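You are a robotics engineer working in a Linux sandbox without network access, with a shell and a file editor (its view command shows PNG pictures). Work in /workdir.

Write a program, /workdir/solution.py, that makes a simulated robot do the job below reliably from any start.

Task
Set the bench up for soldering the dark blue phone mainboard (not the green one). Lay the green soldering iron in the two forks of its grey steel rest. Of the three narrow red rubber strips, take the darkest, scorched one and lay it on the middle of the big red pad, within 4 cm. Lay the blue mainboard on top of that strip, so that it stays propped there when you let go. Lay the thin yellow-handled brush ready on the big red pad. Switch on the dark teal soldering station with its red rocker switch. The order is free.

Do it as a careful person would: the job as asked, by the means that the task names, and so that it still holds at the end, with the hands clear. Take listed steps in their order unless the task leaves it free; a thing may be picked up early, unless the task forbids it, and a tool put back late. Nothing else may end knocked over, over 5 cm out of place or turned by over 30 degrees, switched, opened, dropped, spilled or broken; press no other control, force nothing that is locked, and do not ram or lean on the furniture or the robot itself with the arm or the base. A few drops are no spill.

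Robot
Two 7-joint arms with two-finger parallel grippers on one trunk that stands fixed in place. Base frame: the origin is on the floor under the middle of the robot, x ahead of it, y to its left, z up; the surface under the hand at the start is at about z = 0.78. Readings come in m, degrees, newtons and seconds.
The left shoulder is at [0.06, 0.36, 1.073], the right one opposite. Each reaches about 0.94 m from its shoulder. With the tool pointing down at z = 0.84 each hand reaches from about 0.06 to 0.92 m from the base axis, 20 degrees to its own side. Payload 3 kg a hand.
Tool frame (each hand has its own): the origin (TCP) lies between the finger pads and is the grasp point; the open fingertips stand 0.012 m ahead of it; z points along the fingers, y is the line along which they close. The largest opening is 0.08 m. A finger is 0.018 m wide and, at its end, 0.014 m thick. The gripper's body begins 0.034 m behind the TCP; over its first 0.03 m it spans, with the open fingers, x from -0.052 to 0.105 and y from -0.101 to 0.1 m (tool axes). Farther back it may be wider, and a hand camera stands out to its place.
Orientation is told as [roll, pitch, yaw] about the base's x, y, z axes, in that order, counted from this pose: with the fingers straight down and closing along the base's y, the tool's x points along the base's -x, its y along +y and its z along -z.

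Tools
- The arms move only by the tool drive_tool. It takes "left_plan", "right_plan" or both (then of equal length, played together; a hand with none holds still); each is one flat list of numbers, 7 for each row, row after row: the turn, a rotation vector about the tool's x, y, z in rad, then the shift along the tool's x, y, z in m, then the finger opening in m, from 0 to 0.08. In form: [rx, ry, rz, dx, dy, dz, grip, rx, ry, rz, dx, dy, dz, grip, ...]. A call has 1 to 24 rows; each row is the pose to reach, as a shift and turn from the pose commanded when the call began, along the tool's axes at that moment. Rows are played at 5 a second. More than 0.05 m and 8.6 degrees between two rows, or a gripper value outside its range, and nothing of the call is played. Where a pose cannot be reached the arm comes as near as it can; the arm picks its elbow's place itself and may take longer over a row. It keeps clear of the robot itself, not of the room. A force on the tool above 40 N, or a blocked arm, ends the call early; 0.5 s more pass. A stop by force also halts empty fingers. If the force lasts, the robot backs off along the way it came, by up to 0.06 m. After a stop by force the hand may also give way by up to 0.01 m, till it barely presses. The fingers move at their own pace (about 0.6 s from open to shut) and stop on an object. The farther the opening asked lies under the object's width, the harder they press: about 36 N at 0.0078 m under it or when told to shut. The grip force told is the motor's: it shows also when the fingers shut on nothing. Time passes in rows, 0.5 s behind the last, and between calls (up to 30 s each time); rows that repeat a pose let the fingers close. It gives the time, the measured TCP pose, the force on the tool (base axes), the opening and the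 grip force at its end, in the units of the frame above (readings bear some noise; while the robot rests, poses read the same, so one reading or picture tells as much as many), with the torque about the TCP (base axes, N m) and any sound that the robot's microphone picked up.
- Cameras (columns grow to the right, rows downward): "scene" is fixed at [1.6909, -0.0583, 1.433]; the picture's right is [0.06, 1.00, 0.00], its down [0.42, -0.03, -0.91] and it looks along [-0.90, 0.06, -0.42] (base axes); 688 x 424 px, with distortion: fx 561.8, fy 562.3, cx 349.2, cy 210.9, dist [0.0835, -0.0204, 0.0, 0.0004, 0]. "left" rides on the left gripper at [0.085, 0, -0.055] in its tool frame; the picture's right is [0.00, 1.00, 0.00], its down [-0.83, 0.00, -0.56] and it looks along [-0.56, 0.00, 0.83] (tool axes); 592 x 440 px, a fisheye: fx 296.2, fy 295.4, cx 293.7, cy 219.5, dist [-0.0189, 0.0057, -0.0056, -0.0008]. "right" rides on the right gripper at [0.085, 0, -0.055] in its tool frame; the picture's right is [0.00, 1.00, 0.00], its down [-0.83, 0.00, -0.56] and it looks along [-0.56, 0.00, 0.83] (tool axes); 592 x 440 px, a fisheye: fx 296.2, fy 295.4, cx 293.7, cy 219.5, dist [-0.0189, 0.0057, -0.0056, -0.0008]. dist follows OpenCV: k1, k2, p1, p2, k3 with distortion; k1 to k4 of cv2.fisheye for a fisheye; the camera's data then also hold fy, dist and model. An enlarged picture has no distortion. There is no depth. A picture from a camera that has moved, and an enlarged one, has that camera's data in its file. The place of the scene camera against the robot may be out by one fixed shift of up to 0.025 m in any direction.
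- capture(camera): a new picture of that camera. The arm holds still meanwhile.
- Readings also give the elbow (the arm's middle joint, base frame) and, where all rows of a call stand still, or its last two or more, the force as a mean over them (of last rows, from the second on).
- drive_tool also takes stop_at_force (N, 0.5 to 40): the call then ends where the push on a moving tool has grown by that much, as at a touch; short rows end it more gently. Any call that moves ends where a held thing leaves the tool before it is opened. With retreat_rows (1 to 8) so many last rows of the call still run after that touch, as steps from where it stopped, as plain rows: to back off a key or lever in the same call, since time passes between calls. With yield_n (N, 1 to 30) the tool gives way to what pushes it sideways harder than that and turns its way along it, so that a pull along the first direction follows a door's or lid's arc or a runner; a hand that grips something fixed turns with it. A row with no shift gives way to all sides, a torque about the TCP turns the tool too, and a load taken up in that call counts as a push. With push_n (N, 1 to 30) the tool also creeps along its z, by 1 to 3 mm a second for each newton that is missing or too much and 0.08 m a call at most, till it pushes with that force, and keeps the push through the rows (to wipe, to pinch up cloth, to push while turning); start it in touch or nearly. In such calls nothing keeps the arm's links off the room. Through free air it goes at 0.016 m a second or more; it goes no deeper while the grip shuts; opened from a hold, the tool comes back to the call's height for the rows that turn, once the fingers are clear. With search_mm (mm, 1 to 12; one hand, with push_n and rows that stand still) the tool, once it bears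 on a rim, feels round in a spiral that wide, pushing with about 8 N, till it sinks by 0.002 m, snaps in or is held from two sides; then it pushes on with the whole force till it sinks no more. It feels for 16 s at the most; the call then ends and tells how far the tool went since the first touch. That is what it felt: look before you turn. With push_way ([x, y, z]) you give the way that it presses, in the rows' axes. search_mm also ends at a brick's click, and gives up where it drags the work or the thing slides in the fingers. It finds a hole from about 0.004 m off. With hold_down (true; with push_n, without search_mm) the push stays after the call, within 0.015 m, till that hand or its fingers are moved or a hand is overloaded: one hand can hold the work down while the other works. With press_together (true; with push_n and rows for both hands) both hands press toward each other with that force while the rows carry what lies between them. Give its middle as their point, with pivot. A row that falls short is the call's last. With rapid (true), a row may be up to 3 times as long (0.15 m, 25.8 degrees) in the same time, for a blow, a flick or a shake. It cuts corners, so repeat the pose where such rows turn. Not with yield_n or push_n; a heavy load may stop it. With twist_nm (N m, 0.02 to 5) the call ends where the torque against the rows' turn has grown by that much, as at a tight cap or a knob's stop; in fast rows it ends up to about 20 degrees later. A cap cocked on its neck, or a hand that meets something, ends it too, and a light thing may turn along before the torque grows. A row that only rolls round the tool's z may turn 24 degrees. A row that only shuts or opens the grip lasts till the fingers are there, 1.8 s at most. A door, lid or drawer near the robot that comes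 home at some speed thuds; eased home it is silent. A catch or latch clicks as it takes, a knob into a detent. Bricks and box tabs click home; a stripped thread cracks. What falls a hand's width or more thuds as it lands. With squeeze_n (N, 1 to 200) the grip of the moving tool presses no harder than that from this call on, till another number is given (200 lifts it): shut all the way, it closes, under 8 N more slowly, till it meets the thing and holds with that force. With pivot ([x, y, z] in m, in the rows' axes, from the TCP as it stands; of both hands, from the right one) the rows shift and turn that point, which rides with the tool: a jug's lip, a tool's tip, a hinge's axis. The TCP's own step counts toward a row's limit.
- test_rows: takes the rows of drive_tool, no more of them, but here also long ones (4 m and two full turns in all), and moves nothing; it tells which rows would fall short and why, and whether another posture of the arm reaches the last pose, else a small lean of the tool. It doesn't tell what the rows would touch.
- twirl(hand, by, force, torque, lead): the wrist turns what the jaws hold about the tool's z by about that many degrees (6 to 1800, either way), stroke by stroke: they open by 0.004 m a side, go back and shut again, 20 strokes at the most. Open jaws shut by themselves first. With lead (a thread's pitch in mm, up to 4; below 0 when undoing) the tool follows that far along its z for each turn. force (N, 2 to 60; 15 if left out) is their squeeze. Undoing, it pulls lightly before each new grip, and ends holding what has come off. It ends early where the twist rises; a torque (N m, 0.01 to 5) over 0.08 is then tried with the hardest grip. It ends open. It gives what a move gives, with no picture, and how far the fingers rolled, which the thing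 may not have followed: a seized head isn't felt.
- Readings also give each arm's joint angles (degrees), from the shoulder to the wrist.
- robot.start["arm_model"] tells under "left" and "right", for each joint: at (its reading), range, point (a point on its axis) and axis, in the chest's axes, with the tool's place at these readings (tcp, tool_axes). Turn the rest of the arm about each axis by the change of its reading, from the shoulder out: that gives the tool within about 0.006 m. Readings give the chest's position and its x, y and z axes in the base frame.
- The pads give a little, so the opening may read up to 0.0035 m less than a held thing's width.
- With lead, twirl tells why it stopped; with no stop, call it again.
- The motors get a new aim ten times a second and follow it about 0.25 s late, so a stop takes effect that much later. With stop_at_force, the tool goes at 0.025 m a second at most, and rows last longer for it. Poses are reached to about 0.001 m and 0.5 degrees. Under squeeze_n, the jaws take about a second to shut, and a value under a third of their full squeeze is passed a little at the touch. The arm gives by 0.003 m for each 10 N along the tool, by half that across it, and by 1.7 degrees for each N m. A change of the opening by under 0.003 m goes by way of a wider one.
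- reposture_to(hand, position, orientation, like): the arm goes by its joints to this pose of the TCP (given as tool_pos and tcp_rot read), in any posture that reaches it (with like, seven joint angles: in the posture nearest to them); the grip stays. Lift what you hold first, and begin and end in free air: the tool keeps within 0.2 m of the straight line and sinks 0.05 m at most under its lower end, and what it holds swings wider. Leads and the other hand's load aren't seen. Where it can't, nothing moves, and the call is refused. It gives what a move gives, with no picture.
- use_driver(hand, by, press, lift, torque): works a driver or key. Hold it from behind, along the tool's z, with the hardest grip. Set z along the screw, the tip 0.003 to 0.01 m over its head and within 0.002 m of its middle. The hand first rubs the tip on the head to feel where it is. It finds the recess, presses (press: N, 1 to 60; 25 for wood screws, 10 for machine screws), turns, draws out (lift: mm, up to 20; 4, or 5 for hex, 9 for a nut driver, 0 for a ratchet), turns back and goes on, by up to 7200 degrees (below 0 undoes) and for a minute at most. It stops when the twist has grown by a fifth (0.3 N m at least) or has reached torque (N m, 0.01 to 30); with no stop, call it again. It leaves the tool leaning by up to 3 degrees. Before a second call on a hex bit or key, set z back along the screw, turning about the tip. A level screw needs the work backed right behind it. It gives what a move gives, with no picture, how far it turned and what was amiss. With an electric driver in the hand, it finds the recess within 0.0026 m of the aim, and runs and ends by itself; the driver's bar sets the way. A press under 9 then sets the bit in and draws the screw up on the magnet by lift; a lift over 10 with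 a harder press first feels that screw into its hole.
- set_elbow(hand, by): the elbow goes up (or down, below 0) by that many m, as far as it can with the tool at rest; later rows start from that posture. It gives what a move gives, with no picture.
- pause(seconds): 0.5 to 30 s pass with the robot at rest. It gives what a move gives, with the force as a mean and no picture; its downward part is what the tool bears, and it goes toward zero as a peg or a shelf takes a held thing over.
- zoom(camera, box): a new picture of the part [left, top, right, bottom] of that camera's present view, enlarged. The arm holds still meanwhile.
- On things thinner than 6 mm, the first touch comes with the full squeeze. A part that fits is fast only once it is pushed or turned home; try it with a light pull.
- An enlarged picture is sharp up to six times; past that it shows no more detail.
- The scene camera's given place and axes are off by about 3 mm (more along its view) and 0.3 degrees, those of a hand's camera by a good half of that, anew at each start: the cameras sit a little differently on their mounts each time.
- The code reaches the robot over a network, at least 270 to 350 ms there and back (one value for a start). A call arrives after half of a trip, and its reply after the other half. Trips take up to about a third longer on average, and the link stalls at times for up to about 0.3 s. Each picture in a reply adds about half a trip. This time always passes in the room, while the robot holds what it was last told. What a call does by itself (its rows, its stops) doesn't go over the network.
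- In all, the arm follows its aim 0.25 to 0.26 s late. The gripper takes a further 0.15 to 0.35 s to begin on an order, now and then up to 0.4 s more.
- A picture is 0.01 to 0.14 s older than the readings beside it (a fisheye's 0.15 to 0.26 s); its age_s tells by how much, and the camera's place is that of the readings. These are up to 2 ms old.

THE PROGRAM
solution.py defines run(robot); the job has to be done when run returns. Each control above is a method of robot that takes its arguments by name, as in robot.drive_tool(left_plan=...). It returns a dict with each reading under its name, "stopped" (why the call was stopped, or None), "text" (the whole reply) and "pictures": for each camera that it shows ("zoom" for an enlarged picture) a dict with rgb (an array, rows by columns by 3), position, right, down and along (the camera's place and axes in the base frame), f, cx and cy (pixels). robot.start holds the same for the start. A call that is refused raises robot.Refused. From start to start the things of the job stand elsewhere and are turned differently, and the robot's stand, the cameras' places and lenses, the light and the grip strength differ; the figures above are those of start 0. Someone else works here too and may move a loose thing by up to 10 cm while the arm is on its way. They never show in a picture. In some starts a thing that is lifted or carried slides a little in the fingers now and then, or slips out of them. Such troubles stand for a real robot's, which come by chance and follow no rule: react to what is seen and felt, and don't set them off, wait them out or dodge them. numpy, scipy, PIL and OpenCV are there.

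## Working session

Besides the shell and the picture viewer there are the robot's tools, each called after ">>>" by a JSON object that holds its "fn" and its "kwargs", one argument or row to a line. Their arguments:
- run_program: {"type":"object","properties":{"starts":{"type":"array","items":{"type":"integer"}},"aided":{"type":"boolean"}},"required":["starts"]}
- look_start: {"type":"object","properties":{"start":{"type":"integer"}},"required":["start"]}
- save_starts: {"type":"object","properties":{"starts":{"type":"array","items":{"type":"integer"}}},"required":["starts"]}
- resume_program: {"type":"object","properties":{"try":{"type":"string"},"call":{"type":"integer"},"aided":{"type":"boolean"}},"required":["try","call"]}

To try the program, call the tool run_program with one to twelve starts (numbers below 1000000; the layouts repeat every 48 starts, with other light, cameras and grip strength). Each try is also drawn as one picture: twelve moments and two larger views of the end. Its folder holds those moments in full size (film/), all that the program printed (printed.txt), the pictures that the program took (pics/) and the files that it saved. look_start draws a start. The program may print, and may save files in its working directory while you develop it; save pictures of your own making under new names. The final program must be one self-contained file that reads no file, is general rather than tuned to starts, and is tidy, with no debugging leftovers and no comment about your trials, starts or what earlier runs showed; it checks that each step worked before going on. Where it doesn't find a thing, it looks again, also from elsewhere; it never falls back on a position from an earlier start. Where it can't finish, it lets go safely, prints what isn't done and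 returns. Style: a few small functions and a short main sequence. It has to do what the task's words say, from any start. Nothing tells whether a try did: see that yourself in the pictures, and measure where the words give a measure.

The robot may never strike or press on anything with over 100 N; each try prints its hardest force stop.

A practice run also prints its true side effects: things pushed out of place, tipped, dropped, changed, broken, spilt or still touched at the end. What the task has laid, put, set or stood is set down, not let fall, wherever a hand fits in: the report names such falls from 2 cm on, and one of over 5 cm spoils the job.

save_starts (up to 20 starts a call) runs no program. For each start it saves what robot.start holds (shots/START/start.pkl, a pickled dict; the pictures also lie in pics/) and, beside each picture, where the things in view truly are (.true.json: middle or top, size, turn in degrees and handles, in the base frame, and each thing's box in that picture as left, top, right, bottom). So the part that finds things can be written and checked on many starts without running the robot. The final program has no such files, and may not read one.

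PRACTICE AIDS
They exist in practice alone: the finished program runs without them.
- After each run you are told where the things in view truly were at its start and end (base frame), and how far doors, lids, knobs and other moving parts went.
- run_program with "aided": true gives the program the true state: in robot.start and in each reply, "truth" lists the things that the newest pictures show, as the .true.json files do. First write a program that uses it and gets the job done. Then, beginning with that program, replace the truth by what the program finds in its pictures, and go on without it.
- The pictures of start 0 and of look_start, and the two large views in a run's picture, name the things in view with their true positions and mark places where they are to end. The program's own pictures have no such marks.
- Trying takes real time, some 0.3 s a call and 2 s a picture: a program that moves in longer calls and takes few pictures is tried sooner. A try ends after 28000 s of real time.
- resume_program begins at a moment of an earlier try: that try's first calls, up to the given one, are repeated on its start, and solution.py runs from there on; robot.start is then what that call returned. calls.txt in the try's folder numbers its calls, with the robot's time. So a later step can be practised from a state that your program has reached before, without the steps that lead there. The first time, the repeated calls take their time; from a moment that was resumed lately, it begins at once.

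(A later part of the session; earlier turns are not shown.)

```bash
cd /workdir && cat dev/p1_vision.py
```

```text
"""Set the bench up for soldering the blue mainboard.

The left hand carries the things and the right hand works the switch. Things are found by fitting
their outlines to top views from the hand cameras, and every step is checked in a new picture.
Lengths are in metres and angles in degrees, in the base frame unless said otherwise.
"""
from collections import namedtuple
from functools import lru_cache, partial
from itertools import product

import cv2
import numpy as np
from scipy import ndimage
from scipy.spatial.transform import Rotation

TABLE = 0.78

Place = namedtuple("Place", "xy yaw")
Cue = namedtuple("Cue", "height outline colour", defaults=[None])  # no colour: edges count
Thing = namedtuple("Thing", "name cues cover", defaults=[None])  # the cover may lie on it


class Setback(Exception):
    """A move did not go as planned."""


class Lost(Setback):
    """A thing is not to be seen from anywhere."""


# ---------------------------------------------------------------- what the things look like

def box(length, width, x=0.0, y=0.0):
    return np.array([[-1, -1], [1, -1], [1, 1], [-1, 1]]) * [length / 2, width / 2] + [x, y]


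def polygon(*millimetres):
    return np.reshape(millimetres, (-1, 2)) / 1000


def rod(*millimetres):
    """Outline of a round thing, from pairs of a position along it and the radius there."""
    side = polygon(*millimetres)
    return np.vstack([side, side[::-1] * [1, -1]])


def tint(hues, saturations, values=(0.12, 1)):
    def mask(rgb):
        hue, saturation, value = cv2.split(cv2.cvtColor(rgb, cv2.COLOR_RGB2HSV))
        return (((hue - hues[0]) % 360 <= hues[1] - hues[0])
                & (saturations[0] <= saturation) & (saturation <= saturations[1])
                & (values[0] <= value) & (value <= values[1]))
    return mask


red = tint((-20, 22), (0.25, 1))
yellow = tint((40, 62), (0.4, 1), (0.35, 1))
green = tint((90, 165), (0.4, 1))
cyan = tint((180, 208), (0.4, 1), (0.3, 1))
blue = tint((195, 240), (0.35, 1))
teal = tint((90, 250), (0.02, 0.45), (0.12, 0.6))
grey = tint((0, 360), (0, 0.3), (0, 1))


def navy(rgb):
    return (rgb.max(axis=2) < 0.6) & ~red(rgb) & ~cyan(rgb) & ~green(rgb)


def scorched(rgb):
    """Above zero for rubber that is much darker than the rest in the picture, below for the rest."""
    rubber = red(rgb)
    glow = cv2.GaussianBlur(rgb[..., 0] - rgb[..., 2], None, 1)
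    usual = np.percentile(glow[rubber], 70) if rubber.any() else 1
    return rubber * np.clip((0.8 - glow / usual) / 0.15, -1, 1)


def steel(rgb):
    """Above zero for grey that is lighter than what lies round it."""
    light = np.log(rgb.mean(axis=2) + 0.03)
    return grey(rgb) * np.clip((light - cv2.GaussianBlur(light, None, 25)) / 0.2, -1, 1)


def coloured(height, outline, colour):
    return [Cue(height, outline), Cue(height, outline, colour)]


PAD = Thing("big red pad", coloured(0.008, polygon(
    -112, 84, 0, 80, 105, 72, 111, -73, 0, -78, -113, -82), red))
BOARD = Thing("blue mainboard", coloured(0.010, polygon(
    -30, 21, 31, 20, 29, -16, 24, -21, -9, -20, -10, -13, -17, -13, -17, -18, -26, -18, -30, -13), navy)
    + [Cue(0.010, box(0.004, 0.008, -0.027, -0.013), cyan),
       Cue(0.010, box(0.010, 0.005, 0.023, -0.017), cyan),
       Cue(0.010, box(0.007, 0.005, -0.020, -0.0055), blue),
       Cue(0.010, box(0.007, 0.011, 0.0113, -0.016), grey)])
STRIP = Thing("scorched strip", coloured(0.012, box(0.098, 0.027), scorched), BOARD)
IRON = Thing("soldering iron", coloured(0.017, rod(-51, 7.5, -33, 7.5, -31, 6, 52, 5.5, 76, 3.5), green)
             + [Cue(0.012, rod(-100, 1.5, -56, 1.5))])
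BRUSH = Thing("yellow brush", coloured(0.005, rod(-68, 2.4, 1, 4, 37, 2.7), yellow)
              + [Cue(0.004, rod(38, 2.6, 59, 2.6, 68, 0))])
FORKS = [(-0.04, 0.0), (0.04, 0.0)]
REST = Thing("iron's rest", coloured(0.005, box(0.13, 0.05), steel)
             + [Cue(0.025, box(0.004, 0.036, *fork), steel) for fork in FORKS], IRON)
SWITCH = Thing("station's switch", coloured(0.048, box(0.083, 0.108, 0.0135, 0.033), teal)
               + coloured(0.053, box(0.020, 0.013), red))


# ---------------------------------------------------------------- seeing

def distance(points, xy):
    return np.linalg.norm(points - xy, axis=-1)


def placed(points, place):
    """Points of a thing's own frame, with the thing lying at the place."""
    cos, sin = np.cos(np.radians(place.yaw)), np.sin(np.radians(place.yaw))
    return np.asarray(points) @ np.array([[cos, sin], [-sin, cos]]) + place.xy


def relative(points, place):
    """Points of the base frame in the frame of a thing lying at the place."""
    return placed(np.asarray(points) - place.xy, Place(0, -place.yaw))


def project(picture, points):
    """Columns and rows of points in a hand camera's picture, and which of them it shows."""
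    rays = np.asarray(points) - picture["position"]
    depth = np.maximum(rays @ picture["along"], 1e-6)
    x, y = rays @ picture["right"] / depth, rays @ picture["down"] / depth
    slope = np.maximum(np.hypot(x, y), 1e-9)
    shown = (y < 0.23) & (slope < 1.5)  # above the fingers and inside the lens
    if picture.get("model") == "fisheye":
        angle = np.arctan(slope)
        scale = angle * np.polyval([*picture["dist"][::-1], 1], angle ** 2) / slope
        x, y = x * scale, y * scale
    column = picture["cx"] + x * picture["f"]
    row = picture["cy"] + y * picture.get("fy", picture["f"])
    rows, columns = picture["rgb"].shape[:2]
    shown &= (column >= 0) & (column <= columns - 1) & (row >= 0) & (row <= rows - 1)
    return np.float32(column), np.float32(row), shown


def grid(centre, cells, step):
    offsets = np.arange(-cells, cells + 1) * step
    return np.dstack(np.meshgrid(offsets, offsets, indexing="ij")) + centre


def top_view(picture, xy, height, colour=None):
    """The picture (or where it has a colour) at a grid of points at a height over the table."""
    column, row, shown = project(picture, np.dstack([xy, np.full(xy.shape[:2], TABLE + height)]))
    image = np.float32(picture["rgb"]) / 255
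    if colour:
        image = np.float32(colour(cv2.GaussianBlur(image, None, 0.6)))
    stride = np.median(np.hypot(np.diff(column), np.diff(row)))
    image = cv2.GaussianBlur(image, None, np.clip(0.35 * stride, 0.3, 3))
    return cv2.remap(image, column, row, cv2.INTER_LINEAR, borderMode=cv2.BORDER_REPLICATE), shown


def evidence(picture, xy, cue):
    """Per grid point: the cue's colour, or else the direction of the edge as a doubled angle."""
    view, shown = top_view(picture, xy, cue.height, cue.colour)
    if cue.colour:
        return view * shown
    logs, tensor = np.log(view + 0.03), 0
    for plane in (logs.mean(axis=2), logs[..., 0] - logs[..., 2]):
        dx, dy = np.gradient(plane)
        tensor = tensor + np.dstack([dx * dx - dy * dy, 2 * dx * dy, dx * dx + dy * dy])
    tensor = cv2.GaussianBlur(tensor, None, 1)
    return np.float32(tensor[..., :2] / (tensor[..., 2:] + 0.04 ** 2) * shown[..., None])


def area(outline, cells, step):
    """Mask of an outline on a grid round the origin."""
    corners = np.int32((outline[:, ::-1] / step + cells) * 16)
    return cv2.fillPoly(np.zeros((2 * cells + 1,) * 2, np.float32), [corners], 1, shift=4)


def stencil(cue, yaw, cells, step):
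    """Weights on the evidence: colour inside the outline and not round it, or edges along it."""
    outline = placed(cue.outline, Place(0, yaw))
    if cue.colour:
        inside = area(outline, cells, step)
        rim = cv2.dilate(inside, np.ones((7, 7))) - inside
        return inside / inside.sum() - 0.4 * rim / rim.sum()
    sides = np.roll(outline, -1, axis=0) - outline
    counts = np.int32(np.hypot(*sides.T) / step * 2) + 1
    spots = np.repeat(sides / counts[:, None], counts, axis=0).cumsum(axis=0) + outline[0]
    angles = np.repeat(2 * np.arctan2(sides[:, 1], sides[:, 0]), counts)
    weights = np.zeros((2 * cells + 1, 2 * cells + 1, 2), np.float32)
    np.add.at(weights, tuple(np.int32(np.rint(spots / step) + cells).T),
              -np.c_[np.cos(angles), np.sin(angles)] / len(spots))
    return weights


def cue_fits(picture, cue, centre, cells, step, yaws, hidden):
    """How well the cue fits at each yaw and grid point, judged by the part of it that is not hidden."""
    size = int(np.hypot(*cue.outline.T).max() / step) + 5
    xy = grid(centre, cells + size, step)
    image = np.atleast_3d(evidence(picture, xy, cue))
    stencils = [np.atleast_3d(stencil(cue, yaw, size, step)) for yaw in yaws]
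    seen = np.ones(xy.shape[:2], np.float32) if hidden is None else np.float32(~hidden(xy))
    fits = np.array([cv2.matchTemplate(image * seen[..., None], weights, cv2.TM_CCORR) for weights in stencils])
    if hidden is not None:
        parts = (np.linalg.norm(weights, axis=2) for weights in stencils)
        fits /= np.clip([cv2.matchTemplate(seen, part / part.sum(), cv2.TM_CCORR) for part in parts], 0.4, 1)
    return fits.clip(0.01)


def best_fit(picture, thing, centre, reach, step, yaws, hidden):
    """The place within reach of the centre where all cues of the thing fit best, and how well."""
    cells, fits = int(reach / step), 1
    for cue in thing.cues:
        fits = fits * cue_fits(picture, cue, centre, cells, step, yaws, hidden)
    turn, i, j = np.unravel_index(fits.argmax(), fits.shape)
    return Place(grid(centre, cells, step)[i, j], yaws[turn]), fits.max() ** (1 / len(thing.cues))


def find(picture, thing, centre, reach, good=0.5):
    """Where the picture shows the thing within reach of the centre, or None."""
    cover = thing.cover and find(picture, thing.cover, centre, reach)
    hidden = partial(covers, thing.cover, cover, margin=0.002) if cover else None
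    rough, _ = best_fit(picture, thing, centre, reach, 0.0025, np.arange(-180, 180, 4), hidden)
    place, fit = best_fit(picture, thing, rough.xy, 0.035, 0.001, rough.yaw + np.r_[-4:5, 176:185], hidden)
    return place if fit > good else None


def covers(thing, place, xy, margin=0.0):
    """Which of the points lie within the length and width of the thing at the place."""
    outline, points = np.vstack([cue.outline for cue in thing.cues]), relative(xy, place)
    return np.all((points + margin >= outline.min(axis=0)) & (points - margin <= outline.max(axis=0)), -1)


class Ground:
    """Which points of a millimetre grid are taken, and how much room there is round the others."""

    def __init__(self, xy, taken):
        self.xy, self.taken = xy, taken
        self.room = np.float32(ndimage.distance_transform_edt(~taken)) / 1000

    def plus(self, thing, place, margin=0.0):
        return Ground(self.xy, self.taken | covers(thing, place, self.xy, margin))

    def minus(self, thing, place, margin=0.003):
        return Ground(self.xy, self.taken & ~covers(thing, place, self.xy, margin))

    def on(self, thing, place, margin=-0.004):
        return Ground(self.xy, self.taken | ~covers(thing, place, self.xy, margin))

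    def crowding(self, points):
        """A cost for each footprint (its points along the last axis but one): 0 free, 2 touching, 8 covered."""
        cells = np.int32((points - self.xy[0, 0]) * 1000 + 0.5).clip(0, len(self.xy) - 1)
        room = self.room[cells[..., 0], cells[..., 1]]
        least = room.min(axis=-1)
        return 1.5 * (1 - least / 0.005).clip(0) ** 2 + 0.5 * np.exp(-least / 0.012) + 6 * (room == 0).mean(axis=-1)


def ground_in(picture, pad):
    """The ground that a close picture shows: all is taken that is not bare pad, mat or table."""
    def table(rgb):
        light = np.log(rgb.mean(axis=2) + 0.03)
        return grey(rgb) & (abs(light - np.median(light[grey(rgb)])) < 0.3)

    xy = grid(picture["position"][:2], 200, 0.001)
    rubber, mat, top = (top_view(picture, xy, 0.007, colour)[0] > 0.6 for colour in (red, cyan, table))
    near = covers(PAD, pad, xy, 0.08)
    outline = cv2.findNonZero(cv2.erode(np.uint8((rubber | mat) & near), np.ones((5, 5))))
    on_mat = np.zeros(near.shape, np.uint8)
    if outline is not None:
        cv2.fillConvexPoly(on_mat, cv2.convexHull(outline), 1)
    inside, rim = covers(PAD, pad, xy, -0.008), covers(PAD, pad, xy, 0.002)
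    seamless = cv2.morphologyEx(np.uint8(rubber & rim | mat), cv2.MORPH_CLOSE, np.ones((5, 5))) > 0
    return Ground(xy, ~np.select([inside, on_mat > 0, near], [rubber, seamless, True], top))


def stereo(first, second, step=0.00125):
    """Points above the table, from two wide pictures taken a little apart at one height."""
    baseline = (second["position"] - first["position"])[:2]
    length = np.linalg.norm(baseline)
    frame = Place(first["position"][:2], np.degrees(np.arctan2(*baseline[::-1])) - 90)
    xy = placed(grid(0, 480, step), frame)
    (left, shown), (right, _) = top_view(first, xy, 0), top_view(second, xy, 0)
    matcher = cv2.StereoSGBM_create(-int(length / step), 112, 5, 600, 3600, 1, 0, 15, 150, 1)
    shift = matcher.compute(np.uint8(left * 255), np.uint8(right * 255)) / 16 * step
    good = shown & (shift > 0)
    ground = np.c_[xy[good], np.full(good.sum(), TABLE)]
    return ground + (first["position"] - ground) * (shift[good] / (length + shift[good]))[:, None]
```

```bash
cd /workdir && cat dev/p2_motion.py
```

```text
# ---------------------------------------------------------------- moving
# A pose is [x, y, z, yaw, pitch] of the TCP; the pitch is a lean about the line the fingers close on.

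TIP = 0.012
CAMERA = np.array([0.085, 0, -0.055])
LOOK_PITCH = 20  # the camera looks straight down at a pitch of 34
OPEN = 0.08


def block(*spans):
    """Points that fill a block, given by its span along each axis."""
    return np.array(list(product(*(np.linspace(a, b, int((b - a) / 0.012) + 2) for a, b in spans))))


HAND = np.vstack([
    block((-0.022, 0.022), (-0.101, 0.101), (-0.05, -0.034)),
    block((-0.028, 0.028), (-0.101, 0.101), (-0.10, -0.06)),
    block((-0.052, -0.03), (-0.017, 0.017), (-0.082, -0.046)),
    block((0.06, 0.11), (-0.016, 0.016), (-0.09, -0.05)),
    block((-0.044, 0.044), (-0.044, 0.088), (-0.155, -0.10)),
    block((-0.06, 0.06), (-0.06, 0.06), (-0.18, -0.155))])


@lru_cache
def hand_shape(opening, down_to):
    """Points of the hand in the tool frame, with its fingers down to the given z."""
    return np.vstack([HAND, block((-0.009, 0.009), (-opening / 2 - 0.026, opening / 2 + 0.026), (-0.034, -0.02)),
                      block((-0.009, 0.009), (-opening / 2 - 0.016, opening / 2 + 0.016), (-0.02, down_to))])


def axes(pose):
    return Rotation.from_euler("yz", [pose[4], pose[3]], degrees=True).as_matrix() * [-1, 1, -1]


def at_height(pose, z):
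    return np.r_[pose[:2], z, pose[3:]]


def line(start, end, step):
    """Poses from the start (left out) to the end, each within one row's reach of the last."""
    rows = max(np.linalg.norm((end - start)[:3]) / step, np.linalg.norm((end - start)[3:]) / 8, 1)
    return list(np.linspace(start, end, int(np.ceil(rows)) + 1)[1:])


class Relief:
    """How high the bench and the things on it stand, as far as they have been seen."""
    CORNER, STEP = np.array([0.0, -0.8]), 0.004

    def __init__(self):
        self.heights, self.widened = np.full((330, 430), TABLE), {}

    def cells(self, points):
        cells = np.int32((points[:, :2] - self.CORNER) / self.STEP)
        return tuple(cells.clip(0, np.subtract(self.heights.shape, 1)).T)

    def add(self, points):
        seen = np.zeros_like(self.heights)
        np.maximum.at(seen, self.cells(points), points[:, 2])
        self.heights, self.widened = np.maximum(self.heights, ndimage.median_filter(seen, 3)), {}

    def lowest(self, pose, shape, margin):
        """The lowest TCP height at which the shape passes over all that is within the margin of it."""
        if margin not in self.widened:
            self.widened[margin] = ndimage.maximum_filter(self.heights, 2 * round(margin / self.STEP) + 1)
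        offsets = shape @ axes(pose).T
        return (self.widened[margin][self.cells(offsets + pose[:3])] - offsets[:, 2]).max()


class Arm:
    def __init__(self, robot, side, relief):
        self.robot, self.side, self.relief = robot, side, relief
        self.sign = 1 if side == "left" else -1
        self.shoulder = np.add(robot.start["chest position"], [0.06, 0.36 * self.sign, 0])
        self.mid_yaw, self.opening, self.camera_error = -45 - 30 * self.sign, OPEN, None
        self.read(robot.start)

    def read(self, reply):
        roll, pitch, yaw = angles = reply[self.side + "_tcp_rot"]
        self.pose = np.r_[reply[self.side + "_tool_pos"], self.wrapped(yaw), pitch]
        self.axes = Rotation.from_euler("xyz", angles, degrees=True).as_matrix() * [-1, 1, -1]
        self.width, self.view = reply[self.side + "_width"], None

    def wrapped(self, yaw):
        return (yaw - self.mid_yaw + 180) % 360 - 180 + self.mid_yaw

    def overreach(self, pose):
        """Above zero where the pose would stretch or cramp the arm, or turn its wrist too far."""
        along = axes(pose)[:, 2]
        flange = pose[:3] - 0.207 * along - self.shoulder
        across = flange - along * (flange @ along)
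        stretch = np.linalg.norm(flange - 0.088 * across / np.linalg.norm(across))
        twist = abs(pose[3] - np.degrees(np.arctan2(flange[1], flange[0])) + 45)
        return max(stretch - 0.7, (0.32 - np.hypot(*flange[:2])) / 10, (twist - 148) / 100, 0)

    def drawn_in(self, pose):
        """The pose, brought towards the shoulder as far as the arm needs."""
        inward = np.r_[self.shoulder[:2] - pose[:2], 0, 0, 0]
        shifted = (pose + share * inward for share in np.arange(0, 0.5, 0.01))
        return next((near for near in shifted if not self.overreach(near)), pose)

    def row(self, pose):
        turn = Rotation.from_matrix(self.axes.T @ axes(pose)).as_rotvec()
        return np.r_[turn, (pose - self.pose)[:3] @ self.axes, self.opening]

    def follow(self, poses, **options):
        """Drive through the poses; True if a touch that was asked for ended the move."""
        for first in range(0, len(poses), 20):
            options[self.side + "_plan"] = np.ravel([self.row(p) for p in poses[first:first + 20]]).tolist()
            reply = self.robot.drive_tool(**options)
            self.read(reply)
            if reply["stopped"] and "stop_at_force" in options and "left the tool" not in reply["stopped"]:
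                return True
            if reply["stopped"] or any("out of reach" in key for key in reply):
                raise Setback(reply["stopped"] or "a pose is out of reach")
        return False

    def jaws(self, opening, **options):
        self.opening = min(opening, OPEN)
        self.follow([self.pose] * 3, **options)

    def lift(self, height):
        self.follow(line(self.pose, at_height(self.pose, self.pose[2] + height), 0.01))

    def travel(self, goal, load=np.empty((0, 3)), step=0.04):
        """Rise, pass over what stands between, and come down to the goal as far as it is clear."""
        shape = np.vstack([hand_shape(self.width if len(load) else self.opening, TIP), load])
        level = max(self.pose[2], goal[2])
        across = line(at_height(self.pose, level), at_height(goal, level), step)
        way = np.array([self.pose] + [self.drawn_in(pose) for pose in across])
        needed = [self.relief.lowest(pose, shape, 0.016) + 0.012 for pose in way]
        way[:, 2] = np.maximum(ndimage.maximum_filter1d(needed, 3), level)
        stops = [self.pose, *way, at_height(way[-1], max(goal[2], needed[-1]))]
        self.follow([pose for start, end in zip(stops, stops[1:]) for pose in line(start, end, step)]
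                    + stops[-1:] * 2)

    def touch(self, pose, force=2):
        """Go down gently at the pose until something is felt."""
        for rise, step in ((0.02, 0.005), (-0.015, 0.003)):
            if self.follow(line(self.pose, at_height(pose, pose[2] + rise), step), stop_at_force=force):
                return
        raise Setback("nothing was felt under the hand")

    def grasp(self, squeeze):
        """Shut slowly, as the fingertips are dragging on the ground, and only then squeeze."""
        self.jaws(0, squeeze_n=7)
        self.jaws(0, squeeze_n=squeeze)

    def let_go(self, opening):
        self.lift(0.0008)
        self.jaws(opening)
        self.lift(0.03)

    def get_clear(self):
        """Set down whatever is still held, and bring the hand and the elbow up."""
        if self.opening == 0 and self.width > 0.002:
            self.lift(0.001)
            self.follow(line(self.pose, at_height(self.pose, TABLE), 0.003), stop_at_force=2)
            self.lift(0.0008)
            self.jaws(self.width + 0.01)
        self.read(self.robot.set_elbow(hand=self.side, by=0.3))
        self.lift(0.03)

    def look(self, xy, enlarged=True, yaws=None):
        """A picture from right above a point."""
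        def pose_for(yaw):
            camera = np.r_[xy, TABLE + (0.31 if enlarged else 0.4)]
            return np.r_[camera - axes([0, 0, 0, yaw, LOOK_PITCH]) @ CAMERA, yaw, LOOK_PITCH]

        poses = map(pose_for, yaws or range(self.mid_yaw - 120, self.mid_yaw + 121, 15))
        self.opening = OPEN
        self.travel(min(poses, key=lambda pose: 1e4 * self.overreach(pose) + abs(pose[3] - self.pose[3])))
        if enlarged:
            lens = self.robot.start["pictures"][self.side]
            below = int(lens["cx"]), max(int(lens["cy"] - lens["f"] * np.radians(34 - LOOK_PITCH)), 135)
            reply = self.robot.zoom(camera=self.side, box=[n + side for side in (-135, 135) for n in below])
        else:
            reply = self.robot.capture(camera=self.side)
        picture = dict(reply["pictures"]["zoom" if enlarged else self.side])
        if self.camera_error is not None:
            picture["position"] = picture["position"] - [*placed(self.camera_error, Place(0, self.pose[3])), 0]
        self.view = picture if enlarged else None
        return picture

    def calibrate(self, thing, xy):
        """Learn the camera's sideways error from how a thing seems to shift when the hand turns round."""
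        yaws = sorted((self.mid_yaw - 90, self.mid_yaw + 90), key=lambda yaw: abs(yaw - self.pose[3]))
        first, second = (find(self.look(xy, yaws=[yaw]), thing, xy, 0.02) for yaw in yaws)
        if first and second and distance(second.xy, first.xy) < 0.015:
            self.camera_error, self.view = relative(second.xy, Place(first.xy, yaws[1])) / 2, None

    def park(self):
        self.travel(np.array([0.48, 0.5 * self.sign, TABLE + 0.42, 0, 0]))
```

```bash
cd /workdir && cat dev/p3_steps.py
```

```text
# ---------------------------------------------------------------- handling

Grip = namedtuple("Grip", "spot turn pitch skew width")
Handling = namedtuple("Handling", "level slack squeeze grips")  # the fingertips may stop at level + slack
Plan = namedtuple("Plan", "cost grip start goal")


def grips(along, width, turns=(0, 180), pitches=(0,), skews=(0,), across=0):
    """Ways to hold a thing, at spots given in millimetres of its own frame."""
    spots = [(x / 1000, across / 1000) for x in along]
    return [Grip(*choice, width) for choice in product(spots, turns, pitches, skews)]


PAD_TOP, SEAT_TOP, STRIP_THICKNESS = TABLE + 0.008, TABLE + 0.024, 0.008
HANDLING = {
    IRON.name: Handling(PAD_TOP, 0.005, 200, grips(range(0, 21, 5), 0.012)),
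    STRIP.name: Handling(PAD_TOP, 0.0018, 200, grips(range(-24, 25, 4), 0.027)),
    BOARD.name: Handling(PAD_TOP, 0.0018, 15, grips((4, 7, 10), 0.044)
                         + [grip for y in (0, 3, 6, 9) for grip in grips([0], 0.063, (90, 270), across=y)]),
    BRUSH.name: Handling(TABLE, 0.010, 200, grips(
        range(-54, 49, 6), 0.007, pitches=(0, -12, 12, -20, 20, -27, 24), skews=range(-45, 46, 15)))}


def gap(grip):
    """How far the fingers open to go down round the thing."""
    skew = np.radians(abs(grip.skew))
    return grip.width / np.cos(skew) + 0.018 * np.tan(skew) + 0.011


def fingertips(opening):
    """Points of the two fingertips, round the TCP."""
    tip = np.array(list(product(np.linspace(-0.009, 0.009, 6), opening / 2 + np.linspace(0.001, 0.014, 5))))
    return np.vstack([tip, -tip])


def body(thing):
    """Points that fill the thing's outline."""
    masks = [area(cue.outline, 30, 0.004) for cue in thing.cues]
    return grid(0, 30, 0.004)[np.max(masks, axis=0) > 0]


class Bench:
    """The two arms, and what they have seen of the bench."""
    LOOKOUTS = [(0.55, -0.12), (0.40, 0.0), (0.58, 0.25), (0.76, 0.27),
                (0.42, 0.28), (0.40, -0.25), (0.72, -0.05), (0.88, 0.1), (0.86, 0.45)]

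    def __init__(self, robot):
        self.relief, self.hints, self.tried, self.pad = Relief(), {}, [], None
        self.arm, self.spare = Arm(robot, "left", self.relief), Arm(robot, "right", self.relief)
        self.troubles = (Setback, robot.Refused)

    def take_arm(self, spots):
        """Change arms if the spare one reaches the spots more easily; the other gets out of the way."""
        def strain(arm):
            return max([0.2] + [abs(distance(arm.shoulder[:2], xy) - 0.56) for xy in spots])

        if strain(self.spare) < strain(self.arm):
            self.arm.park()
            self.arm, self.spare = self.spare, self.arm

    def attend(self, *things):
        """Get the arm ready that suits the things."""
        self.take_arm([self.hints[thing.name] for thing in things if thing.name in self.hints])
        if self.arm.camera_error is None:
            self.pad = self.locate(PAD)
            self.arm.calibrate(PAD, self.pad.xy)

    def scan(self, xy):
        """Add the surroundings of a point to the relief, and return a wide picture of them."""
        first = self.arm.look(np.add(xy, [0, -0.025]), False, [0, -180])
        second = self.arm.look(np.add(xy, [0, 0.025]), False, [self.arm.pose[3]])
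        self.relief.add(stereo(first, second))
        return first

    def leads(self, thing):
        """Points worth a close look: where the thing last was, then what wide pictures suggest."""
        if thing.name in self.hints:
            yield self.hints[thing.name]
        near = self.hints.get(thing.name, self.arm.pose[:2])
        for xy in [near] + sorted(self.LOOKOUTS, key=lambda xy: distance(near, xy)):
            self.take_arm([xy])
            place = find(self.arm.look(xy, enlarged=False), thing, xy, 0.3, good=0.4)
            if place:
                yield place.xy

    def locate(self, thing):
        """Where the thing lies now; the arm's view is then a close picture of it."""
        def in_view(xy):
            return self.arm.view and distance(self.arm.view["position"][:2], xy) < 0.08

        for xy in self.leads(thing):
            place = find(self.arm.view if in_view(xy) else self.arm.look(xy), thing, xy, 0.12)
            if place and not in_view(place.xy):
                place = find(self.arm.look(place.xy), thing, place.xy, 0.12)
            if place:
                self.hints[thing.name] = place.xy
                return place
        raise Lost(f"the {thing.name} is nowhere to be seen")

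    def sight(self, thing):
        """Where the thing lies now, and the ground round it."""
        place = self.locate(thing)
        self.pad = place if thing is PAD else self.pad
        return place, ground_in(self.arm.view, self.pad)

    def pose_for(self, place, grip, level, skew=0):
        """The pose in which the grip holds a thing at the place, with the fingertips at the level."""
        lean = np.radians(abs(grip.pitch))
        return np.r_[placed(grip.spot, place), level + TIP * np.cos(lean) + 0.009 * np.sin(lean),
                     self.arm.wrapped(place.yaw + grip.turn + skew), grip.pitch]

    def hazard(self, pose, opening):
        """A cost for a pose that is hard to reach or brings the hand close to something."""
        cost, shape = 500 * self.arm.overreach(pose), hand_shape(opening, -0.006)
        for margin, weight in ((0.0, 8), (0.004, 2), (0.008, 1), (0.016, 0.5)):
            too_low = self.relief.lowest(pose, shape, margin) + 0.003 - pose[2]
            cost += weight * np.clip(too_low / 0.015, 0, 1)
        return cost

    def picks(self, thing, place, ground):
        """The best few ways to pick the thing up where it lies, as plans without a goal."""
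        handling, ground, plans = HANDLING[thing.name], ground.minus(thing, place), []
        for grip in handling.grips:
            start = self.pose_for(place, grip, handling.level, grip.skew)
            awkward = np.hypot(*grip.spot) / 0.06 + abs(grip.pitch) / 60 + abs(grip.skew) / 30
            failed = sum(distance((start - old) / [0.008, 0.008, 1, 20, 20], 0) < 1 for old in self.tried)
            crowding = ground.crowding(placed(fingertips(gap(grip)), Place(start[:2], start[3])))
            plans.append(Plan(awkward + failed + crowding + self.hazard(start, gap(grip)), grip, start, None))
        return sorted(plans, key=lambda plan: plan.cost)[:10]

    def plan(self, thing, picks, spots, yaws, level, ground=None, distaste=0):
        """The best way to bring the thing to one of the spots, at one of the yaws, on the ground there."""
        plans, around, on_pad = [], np.asarray(spots)[:, None], ground and ground.on(PAD, self.pad)
        for yaw in yaws:
            costs = np.zeros(len(spots)) + distaste
            if ground:
                costs += 2 * on_pad.crowding(around + placed(body(thing), Place(0, yaw)))
            best = np.argsort(costs)[:60]
            for cost, grip, start, _ in picks:
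                tips = placed(fingertips(grip.width + 0.01), Place(grip.spot, grip.turn))
                totals = cost + costs[best]
                if ground:
                    totals += ground.crowding(around[best] + placed(tips, Place(0, yaw)))
                goal = self.pose_for(Place(spots[best[totals.argmin()]], yaw), grip, level)
                total = totals.min() + self.hazard(goal, grip.width + 0.01) + abs(goal[3] - start[3]) / 600
                plans.append(Plan(total, grip, start, goal))
        return min(plans, key=lambda plan: plan.cost)

    def plan_on_pad(self, thing, picks, ground, distaste, level=PAD_TOP):
        """The best way to bring the thing to a free spot on the pad; distaste rates the spots."""
        spots = placed(grid(0, 28, 0.0035).reshape(-1, 2), self.pad)
        spots = spots[covers(PAD, self.pad, spots, -0.015) & (distaste(spots) < 8)]
        yaws = self.pad.yaw + np.arange(0, 360, 10)
        return self.plan(thing, picks, spots, yaws, level, ground, distaste(spots))

    def pick_up(self, thing, plan):
        arm, handling = self.arm, HANDLING[thing.name]
        arm.opening = gap(plan.grip)
        arm.travel(at_height(plan.start, plan.start[2] + 0.03))
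        arm.touch(plan.start)
        if arm.pose[2] > plan.start[2] + handling.slack:
            raise Setback(f"a finger came down on something at the {thing.name}")
        arm.grasp(handling.squeeze)
        if not -0.0045 < arm.width - plan.grip.width < 0.002:
            arm.let_go(gap(plan.grip))
            raise Setback(f"the fingers did not close well on the {thing.name}")

    def carry(self, thing, plan, force=2):
        """Pick the thing up, bring it over low, and set it down by touch."""
        self.tried.append(plan.start)
        self.pick_up(thing, plan)
        flat = relative(body(thing), Place(plan.grip.spot, plan.grip.turn))
        load = np.c_[flat, np.full(len(flat), -TIP)] @ axes([0, 0, 0, 0, plan.grip.pitch])
        try:
            self.arm.travel(at_height(plan.goal, plan.goal[2] + 0.02), load, step=0.02)
            self.arm.touch(plan.goal, force)
        finally:
            self.hints[thing.name] = self.arm.pose[:2]
        self.arm.let_go(self.arm.width + 0.01)
        self.tried.pop()

    def freed(self, strip, ground):
        """Where the strip can be gripped: as it lies, or slid along its length, facing that way."""
        def free_run(end):
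            lane = [placed(box(0.002, 0.012, 0.056 + run), end) for run in np.arange(0, 0.048, 0.002)]
            return 0.002 * np.cumprod(beside_pad.crowding(np.array(lane)) < 2.1).sum()

        beside_pad = ground.on(PAD, self.pad, (0.2, -0.01))
        ahead = max((strip, Place(strip.xy, strip.yaw + 180)), key=free_run)
        if self.picks(STRIP, strip, ground)[0].cost < 3 or free_run(ahead) < 0.008:
            return strip
        return Place(placed([free_run(ahead), 0], ahead), ahead.yaw)

    def slide(self, strip, goal):
        """Push the strip by its end to the goal, with the fingers shut."""
        def behind(xy, offset):
            return np.r_[placed([-offset, 0], Place(xy, goal.yaw)), PAD_TOP + TIP + 0.001, yaw, 0]

        arm = self.arm
        yaw = arm.mid_yaw + (goal.yaw - arm.mid_yaw) % 180 - 90
        start, arm.opening = behind(strip.xy, 0.068), 0
        arm.travel(at_height(start, start[2] + 0.025))
        arm.follow(line(arm.pose, start, 0.004) + [start], stop_at_force=3)
        arm.follow([start] + line(start, behind(goal.xy, 0.064), 0.005), stop_at_force=12)
        self.hints[STRIP.name] = behind(arm.pose[:2], -0.064)[:2]
        arm.follow([behind(arm.pose[:2], 0.004)])
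        arm.lift(0.03)

    def recover(self):
        for _ in range(3):
            try:
                return self.arm.get_clear()
            except self.troubles as error:
                print(f"The hand is not clear yet: {error}")


# ---------------------------------------------------------------- the steps
# Each step looks whether its goal holds and returns True if so; if not, it makes one move towards it.

def survey(bench):
    bench.spare.park()
    for xy, things in zip(bench.LOOKOUTS, [[SWITCH], [PAD, STRIP, BOARD, IRON, REST], [BRUSH], [BRUSH]]):
        picture = bench.scan(xy)
        for thing in things:
            place = thing.name not in bench.hints and find(picture, thing, xy, 0.28)
            if place:
                bench.hints[thing.name] = place.xy
    return True


def iron_on_rest(bench):
    bench.attend(IRON, REST)
    rest = bench.locate(REST)
    iron, ground = bench.sight(IRON)
    along, across = relative(placed(FORKS, rest), iron).T
    if abs(across).max() < 0.011 and along.min() > -0.052 and along.max() < 0.065:
        return True
    yaw = rest.yaw + 180 * round((iron.yaw - rest.yaw) / 180)  # the cord stays on its side
    bench.carry(IRON, bench.plan(IRON, bench.picks(IRON, iron, ground), [rest.xy], [yaw], SEAT_TOP), force=3)


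def strip_on_pad(bench):
    def off_middle(xy):
        return distance(xy, pad.xy) / 0.12 + 9 * (distance(xy, pad.xy) > 0.03)

    def in_the_way(xy):
        return 9 * covers(STRIP, loose, xy, (0.04, 0.055)) + 200 * (0.08 - distance(xy, pad.xy)).clip(0)

    def strip_plan(at_start, at_goal):
        picks = bench.picks(STRIP, loose, at_start)
        return bench.plan_on_pad(STRIP, picks, at_goal.minus(STRIP, strip, 0), off_middle, PAD_TOP + 0.004)

    bench.attend(PAD, STRIP, BOARD)
    pad, middle = bench.sight(PAD)
    strip, beside = bench.sight(STRIP)
    if distance(strip.xy, pad.xy) < 0.036:
        return True
    board, around = bench.sight(BOARD)
    beside, bare = beside.minus(STRIP, strip), middle.minus(BOARD, board)
    loose = bench.freed(strip, beside.minus(BOARD, board))
    direct = strip_plan(beside, middle.plus(BOARD, board, (0.002, 0.02)))
    afterwards = strip_plan(beside.minus(BOARD, board), bare)
    picks = bench.picks(BOARD, board, around.plus(STRIP, strip))
    aside = bench.plan_on_pad(BOARD, picks, bare.plus(STRIP, strip), in_the_way)
    lies_on_strip = covers(STRIP, strip, placed(body(BOARD), board), -0.003).any()
    if lies_on_strip or aside.cost + afterwards.cost < direct.cost:
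        bench.carry(BOARD, aside)
    elif loose is not strip:
        bench.slide(strip, loose)
    else:
        bench.carry(STRIP, direct)


def board_on_strip(bench):
    bench.attend(STRIP, BOARD)
    strip, middle = bench.sight(STRIP)
    if distance(strip.xy, bench.pad.xy) > 0.04:
        raise Lost("there is no strip on the middle of the pad")
    board, around = bench.sight(BOARD)
    if np.all(abs(relative(board.xy, strip)) < [0.025, 0.008]):
        return True
    picks, along = bench.picks(BOARD, board, around.plus(STRIP, strip)), np.linspace(-0.009, 0.009, 7)
    spots, yaws = placed(np.c_[along, 0 * along], strip), strip.yaw + np.arange(0, 360, 90)
    ground = middle.minus(BOARD, board).minus(STRIP, strip)
    level = PAD_TOP + STRIP_THICKNESS
    bench.carry(BOARD, bench.plan(BOARD, picks, spots, yaws, level, ground, abs(along) / 0.01))


def brush_on_pad(bench):
    bench.attend(PAD, BRUSH)
    pad, ground = bench.sight(PAD)
    strip = find(bench.arm.view, STRIP, pad.xy, 0.12)
    brush = bench.locate(BRUSH)
    if covers(PAD, pad, placed([(-0.05, 0), (0.05, 0)], brush), -0.004).all():
        return True
    bench.scan(brush.xy)
    picks, ground = bench.picks(BRUSH, *bench.sight(BRUSH)), ground.minus(BRUSH, brush)
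    ground = ground.plus(STRIP, strip) if strip else ground
    bench.carry(BRUSH, bench.plan_on_pad(BRUSH, picks, ground, lambda xy: 0 * xy[:, 0]))


def lamp_lit(picture, switch):
    def brightness(spot):
        return np.median(top_view(picture, placed(grid(spot, 2, 0.0007), switch), 0.049)[0].max(axis=2))

    housing, *lamps = map(brightness, [(-0.018, 0.02), (0.033, 0.007), (0.033, -0.007)])
    return max(lamps) > max(0.55, 1.6 * housing)


def station_on(bench):
    bench.attend(SWITCH)
    switch, arm = bench.locate(SWITCH), bench.arm
    if lamp_lit(arm.view, switch):
        return True
    yaw = arm.mid_yaw + (switch.yaw - arm.mid_yaw + 90) % 180 - 90
    press, arm.opening = np.r_[placed([0.013, 0], switch), TABLE + 0.053 + TIP, yaw, 0], 0
    arm.travel(at_height(press, press[2] + 0.03))
    arm.touch(press, force=8)
    arm.lift(0.04)


def achieve(bench, step):
    """Repeat a step until its goal is seen to hold; the number of moves made, or None if it never does."""
    for moves in range(8):
        try:
            if step(bench):
                return moves
        except bench.troubles as error:
            print(f"{step.__name__}: {error}")
            bench.recover()
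            if isinstance(error, Lost):
                break
    return None


def run(robot):
    bench = Bench(robot)
    if achieve(bench, survey) is None:
        print("Nothing is done: the bench could not be surveyed.")
        return
    laying = [iron_on_rest, strip_on_pad, board_on_strip, brush_on_pad]
    moves = {step: achieve(bench, step) for step in laying + [station_on]}
    for _ in range(2):  # look it all over again, until a round finds nothing to put right
        moves.update({step: achieve(bench, step) for step in laying})
        if not any(moves[step] for step in laying):
            break
    undone = [step.__name__.replace("_", " ") for step, made in moves.items() if made is None]
    print("Not done: " + ", ".join(undone) if undone else "The bench is set up.")
```

```bash
cd /workdir && cat dev/p9_debug.py dev/make.py dev/lib.py dev/t6.py
```

```text
# ---- dev only
import pickle, time as _time
_names={PAD.name:'red soldering pad',STRIP.name:'scorched rubber block',BOARD.name:'blue phone mainboard',IRON.name:'soldering iron',BRUSH.name:'yellow flux brush',REST.name:'iron rest',SWITCH.name:'soldering station switch'}
_truths={}
_T={'t':0,'n':0,'truth':{}}
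def _f(a,n=4): return np.round(np.asarray(a,float),n).tolist()
def _wrap(o,name,after):
    f=getattr(o,name) if not isinstance(o,dict) else o[name]
    def g(*a,**k):
        r=f(*a,**k); after(r,*a,**k); return r
    setattr(o,name,g) if not isinstance(o,dict) else o.__setitem__(name,g)
_log=open('log.txt','w')
def _p(*a): print('%6.1f #%d'%(_T['t'],_T['n']),*a,file=_log,flush=True)
def _fit(r,picture,thing,centre,reach,step,yaws,hidden):
    if step<0.002 and (r[1]>0.4 or not picture.get('model')):
        t=picture.get('truth',{}).get(_names[thing.name]); e=''
        if t:
            c=np.array(t.get('centre',t.get('top')))[:2]
            if thing is IRON: c=placed([0.013,0],Place(c,t['yaw']))
            e='err %s truth %s'%(_f((r[0].xy-c)*1000,1),[t.get(k) for k in('centre','yaw','tilt')])
        _p('  fit',thing.name,'wide' if picture.get('model') else 'zoom',_f(r[0].xy),int(r[0].yaw),'%.2f'%r[1],'M' if hidden else '',e)
_wrap(globals(),'best_fit',_fit)
_carry=Bench.carry
def _c(s,thing,plan,**k):
    _p('CARRY',s.arm.side,thing.name,'%.2f'%plan.cost,tuple(plan.grip),_f(plan.start,3),_f(plan.goal,3)); _carry(s,thing,plan,**k)
Bench.carry=_c
_wrap(Bench,'slide',lambda r,s,*a:_p('SLID',_f(s.hints[STRIP.name])))
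_wrap(Arm,'touch',lambda r,s,pose,*a,**k:_p('touch',_f(s.pose),'off',_f((s.pose-pose)[:3]*1000,1)))
_wrap(Arm,'jaws',lambda r,s,o,**k:_p('jaws',round(o,4),s.width))
_wrap(Arm,'calibrate',lambda r,s,*a:_p('camera error',s.side,s.camera_error))
class _Spy:
    def __init__(s,r): s.r=r; s.start=r.start; s.Refused=r.Refused
    def __getattr__(s,name):
        def call(**k):
            t0=_time.time(); r=getattr(s.r,name)(**k); _T[name]=_T.get(name,0)+_time.time()-t0; _T['t']=r.get('time',_T['t']); _T['n']+=1
            for p in r.get('pictures',{}).values(): p['truth']={t['name']:t for t in r.get('truth',[])}
            if name in('zoom','capture') and r.get('truth'):
                _truths[_T['n']]={t['name']:t for t in r['truth'] if t['name'] in _names.values()}; pickle.dump(_truths,open('truths.pkl','wb'))
            if name=='drive_tool':
                side='left' if 'left_plan' in k else 'right'
                if r['stopped'] and 'as much as was asked' not in r['stopped'] or r.get('heard') or any('reach' in q for q in r): _p('!!',r[side+'_tool_pos'],r[side+'_tcp_rot'],r[side+'_width'],r['stopped'],r.get('heard'),[(q,v) for q,v in r.items() if 'reach' in q],r[side+'_joint angles'])
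            return r
        return call
_run=run; _Bench=Bench.__init__
def _init(s,robot): _Bench(s,robot); _T['bench']=s
Bench.__init__=_init
_print=print
def print(*a,**k):
    _print(*a,**k)
    if 'file' not in k: _p('PRINT',*a)
def run(robot):
    t0=_time.time()
    try: _run(_Spy(robot))
    finally: np.save('relief.npy',np.float16(_T['bench'].relief.heights-TABLE)); _p('real',_time.time()-t0,'cpu',_time.process_time(),{k:round(_T.get(k,0)) for k in('drive_tool','zoom','capture')})
_wrap(Bench,'plan_on_pad',lambda r,s,thing,*a:_p('  plan',thing.name,'%.2f'%r.cost,tuple(r.grip)))
import sys
parts=['p1_vision.py','p2_motion.py','p3_steps.py']+(['p9_debug.py'] if 'dbg' in sys.argv else [])
open('/workdir/solution.py','w').write(''.join(open('/workdir/dev/'+p).read() for p in parts))
import sys,glob,json,types,numpy as np,cv2,vis0
src=open('/workdir/dev/p1_vision.py').read()+open('/workdir/dev/p2_motion.py').read()+open('/workdir/dev/p3_steps.py').read()
exec(src,globals())
def picfiles(run):
    calls=[l.split() for l in open(f'/workdir/runs/{run}/calls.txt')]
    files=sorted(glob.glob(f'/workdir/runs/{run}/pics/*.png'),key=lambda f:int(f.split('/')[-1].split('_')[0]))[3:]
    return dict(zip([int(c[0]) for c in calls if c[3] in('zoom','capture')],files))
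def pic(run,n): return vis0.loadpic(picfiles(run)[n])
def show(ims,cols): vis0.save('/workdir/pics/a.png',[i if i.dtype=='u1' else np.uint8(np.clip(i,0,1)*255) for i in ims],cols)
def find2(picture, thing, centre, reach):
    cover = thing.cover and find(picture, thing.cover, centre, reach)
    hidden = partial(covers, thing.cover, cover, margin=0.002) if cover else None
    rough, f0 = best_fit(picture, thing, centre, reach, 0.0025, np.arange(-180, 180, 4),hidden)
    place, fit = best_fit(picture, thing, rough.xy, 0.035, 0.001, rough.yaw + np.r_[-4:5,176:185],hidden)
    return np.round(place.xy,4).tolist(),int(place.yaw),round(float(f0),2),round(float(fit),2),bool(cover)
from lib import *
import time,pickle
class Stop(Exception): pass
def draw(im,c,res,pts,col):
    for q in np.int32(np.rint((pts-c)/res+(len(im)-1)/2)):
        if (q>=0).all() and (q<len(im)-1).all(): im[q[0]:q[0]+2,q[1]:q[1]+2]=col
def fake(pictures,relief=None):
    st=pickle.load(open('/workdir/shots/0/start.pkl','rb')); b=Bench(types.SimpleNamespace(start=st))
    if relief is not None: b.relief.heights=np.load(relief).astype(float)+TABLE
    def locate(thing):
        b.arm.view=p=pictures.get(thing.name,pictures['*']); return find(p,thing,p['position'][:2],0.14)
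    b.locate=locate; b.scan=lambda xy:None; b.out=[]
    b.carry=lambda thing,plan,**k:b.out.append((thing,plan)); b.attend=lambda *a:None; b.slide=lambda *a:b.out.append((None,None))
    return b
def plot(b,p,c):
    res=0.0008; xy=grid(c,200,res); im=top_view(p,xy,0.008)[0]; g=ground_in(p,b.pad)
    t=g.taken[tuple(np.int32((xy-g.xy[0,0])*1000+.5).clip(0,400).transpose(2,0,1))]; im[t]=im[t]*0.5+[0,0.25,0]
    for thing,plan in b.out:
        if not thing: print('slide'); continue
        print(thing.name,'%.2f'%plan.cost,tuple(plan.grip),np.round(plan.start,3),np.round(plan.goal,3),np.round(plan.goal[:2]-b.pad.xy,3))
        draw(im,c,res,placed(fingertips(gap(plan.grip)),Place(plan.start[:2],plan.start[3])),(1,1,0))
        G=Place(plan.goal[:2],plan.goal[3]); draw(im,c,res,placed(fingertips(plan.grip.width+0.01),G),(1,1,1))
        draw(im,c,res,placed(relative(body(thing),Place(plan.grip.spot,plan.grip.turn)),G),(0,1,1))
    return im
if __name__=='__main__':
    R='010_start0'; ims=[]
    for step,pp in((strip_on_pad,{'*':243,STRIP.name:245}),(strip_on_pad,{'*':259,STRIP.name:261}),(strip_on_pad,{'*':271,STRIP.name:273}),(board_on_strip,{'*':287})):
        P={k:pic(R,n) for k,n in pp.items()}; b=fake(P,f'../runs/{R}/relief.npy'); b.pad=Place(np.array([0.371,0.019]),-92); t0=time.time(); step(b); print('%.1fs'%(time.time()-t0))
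        ims.append(plot(b,P['*'],b.pad.xy))
    b.out=[]; ims.append(plot(b,pic(R,261),np.array([0.41,0.14])))
    h=np.load(f'../runs/{R}/relief.npy').astype('f4')[50:290,120:360]; ims.append(cv2.resize(cv2.applyColorMap(np.uint8(np.clip(np.sqrt(h.clip(0)/0.25)*255,0,255)),cv2.COLORMAP_TURBO)[...,::-1],(401,401),interpolation=0))
    show(ims,3)
```

```bash
cd /workdir/dev && sed -i 's/types.SimpleNamespace(start=st)/types.SimpleNamespace(start=st,Refused=Exception)/' t6.py && python t6.py
```

```text
4.7s
blue mainboard 1.23 ((0.004, 0.0), 0, 0, 0, 0.044) [ 0.351  0.101  0.8   21.     0.   ] [  0.331  -0.051   0.8   -22.      0.   ] [-0.037 -0.07 ]
5.0s
slide
4.3s
scorched strip 1.52 ((-0.024, 0.0), 0, 0, 0, 0.027) [ 0.336  0.144  0.8   -2.     0.   ] [ 3.77e-01  6.60e-02  8.04e-01 -1.12e+02  0.00e+00] [0.006 0.05 ]
1.9s
blue mainboard 3.63 ((0.0, 0.006), 270, 0, 0, 0.063) [ 3.50e-01 -4.80e-02  8.00e-01 -1.08e+02  0.00e+00] [  0.355   0.034   0.808 -19.      0.   ] [-0.016  0.015]
```

View /workdir/pics/a.png

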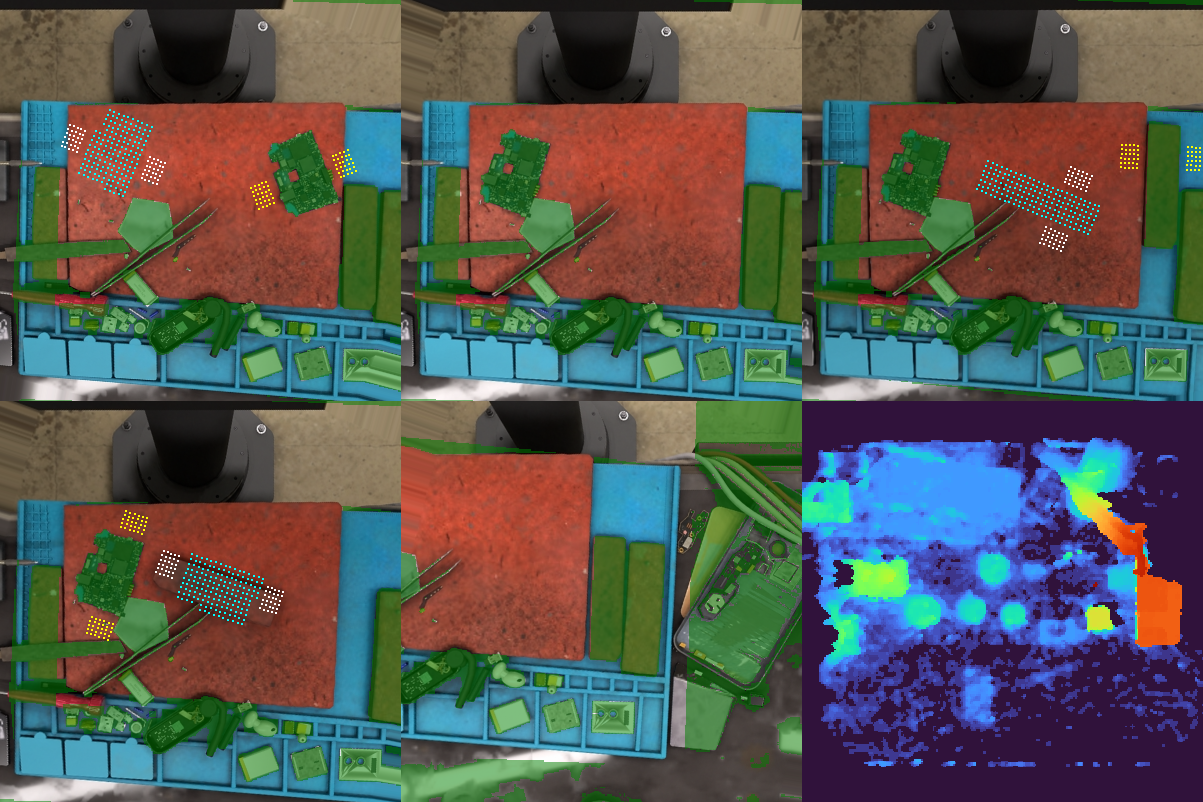

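```bash
cd /workdir && python dev/make.py dbg
```

```text
(no output)
```

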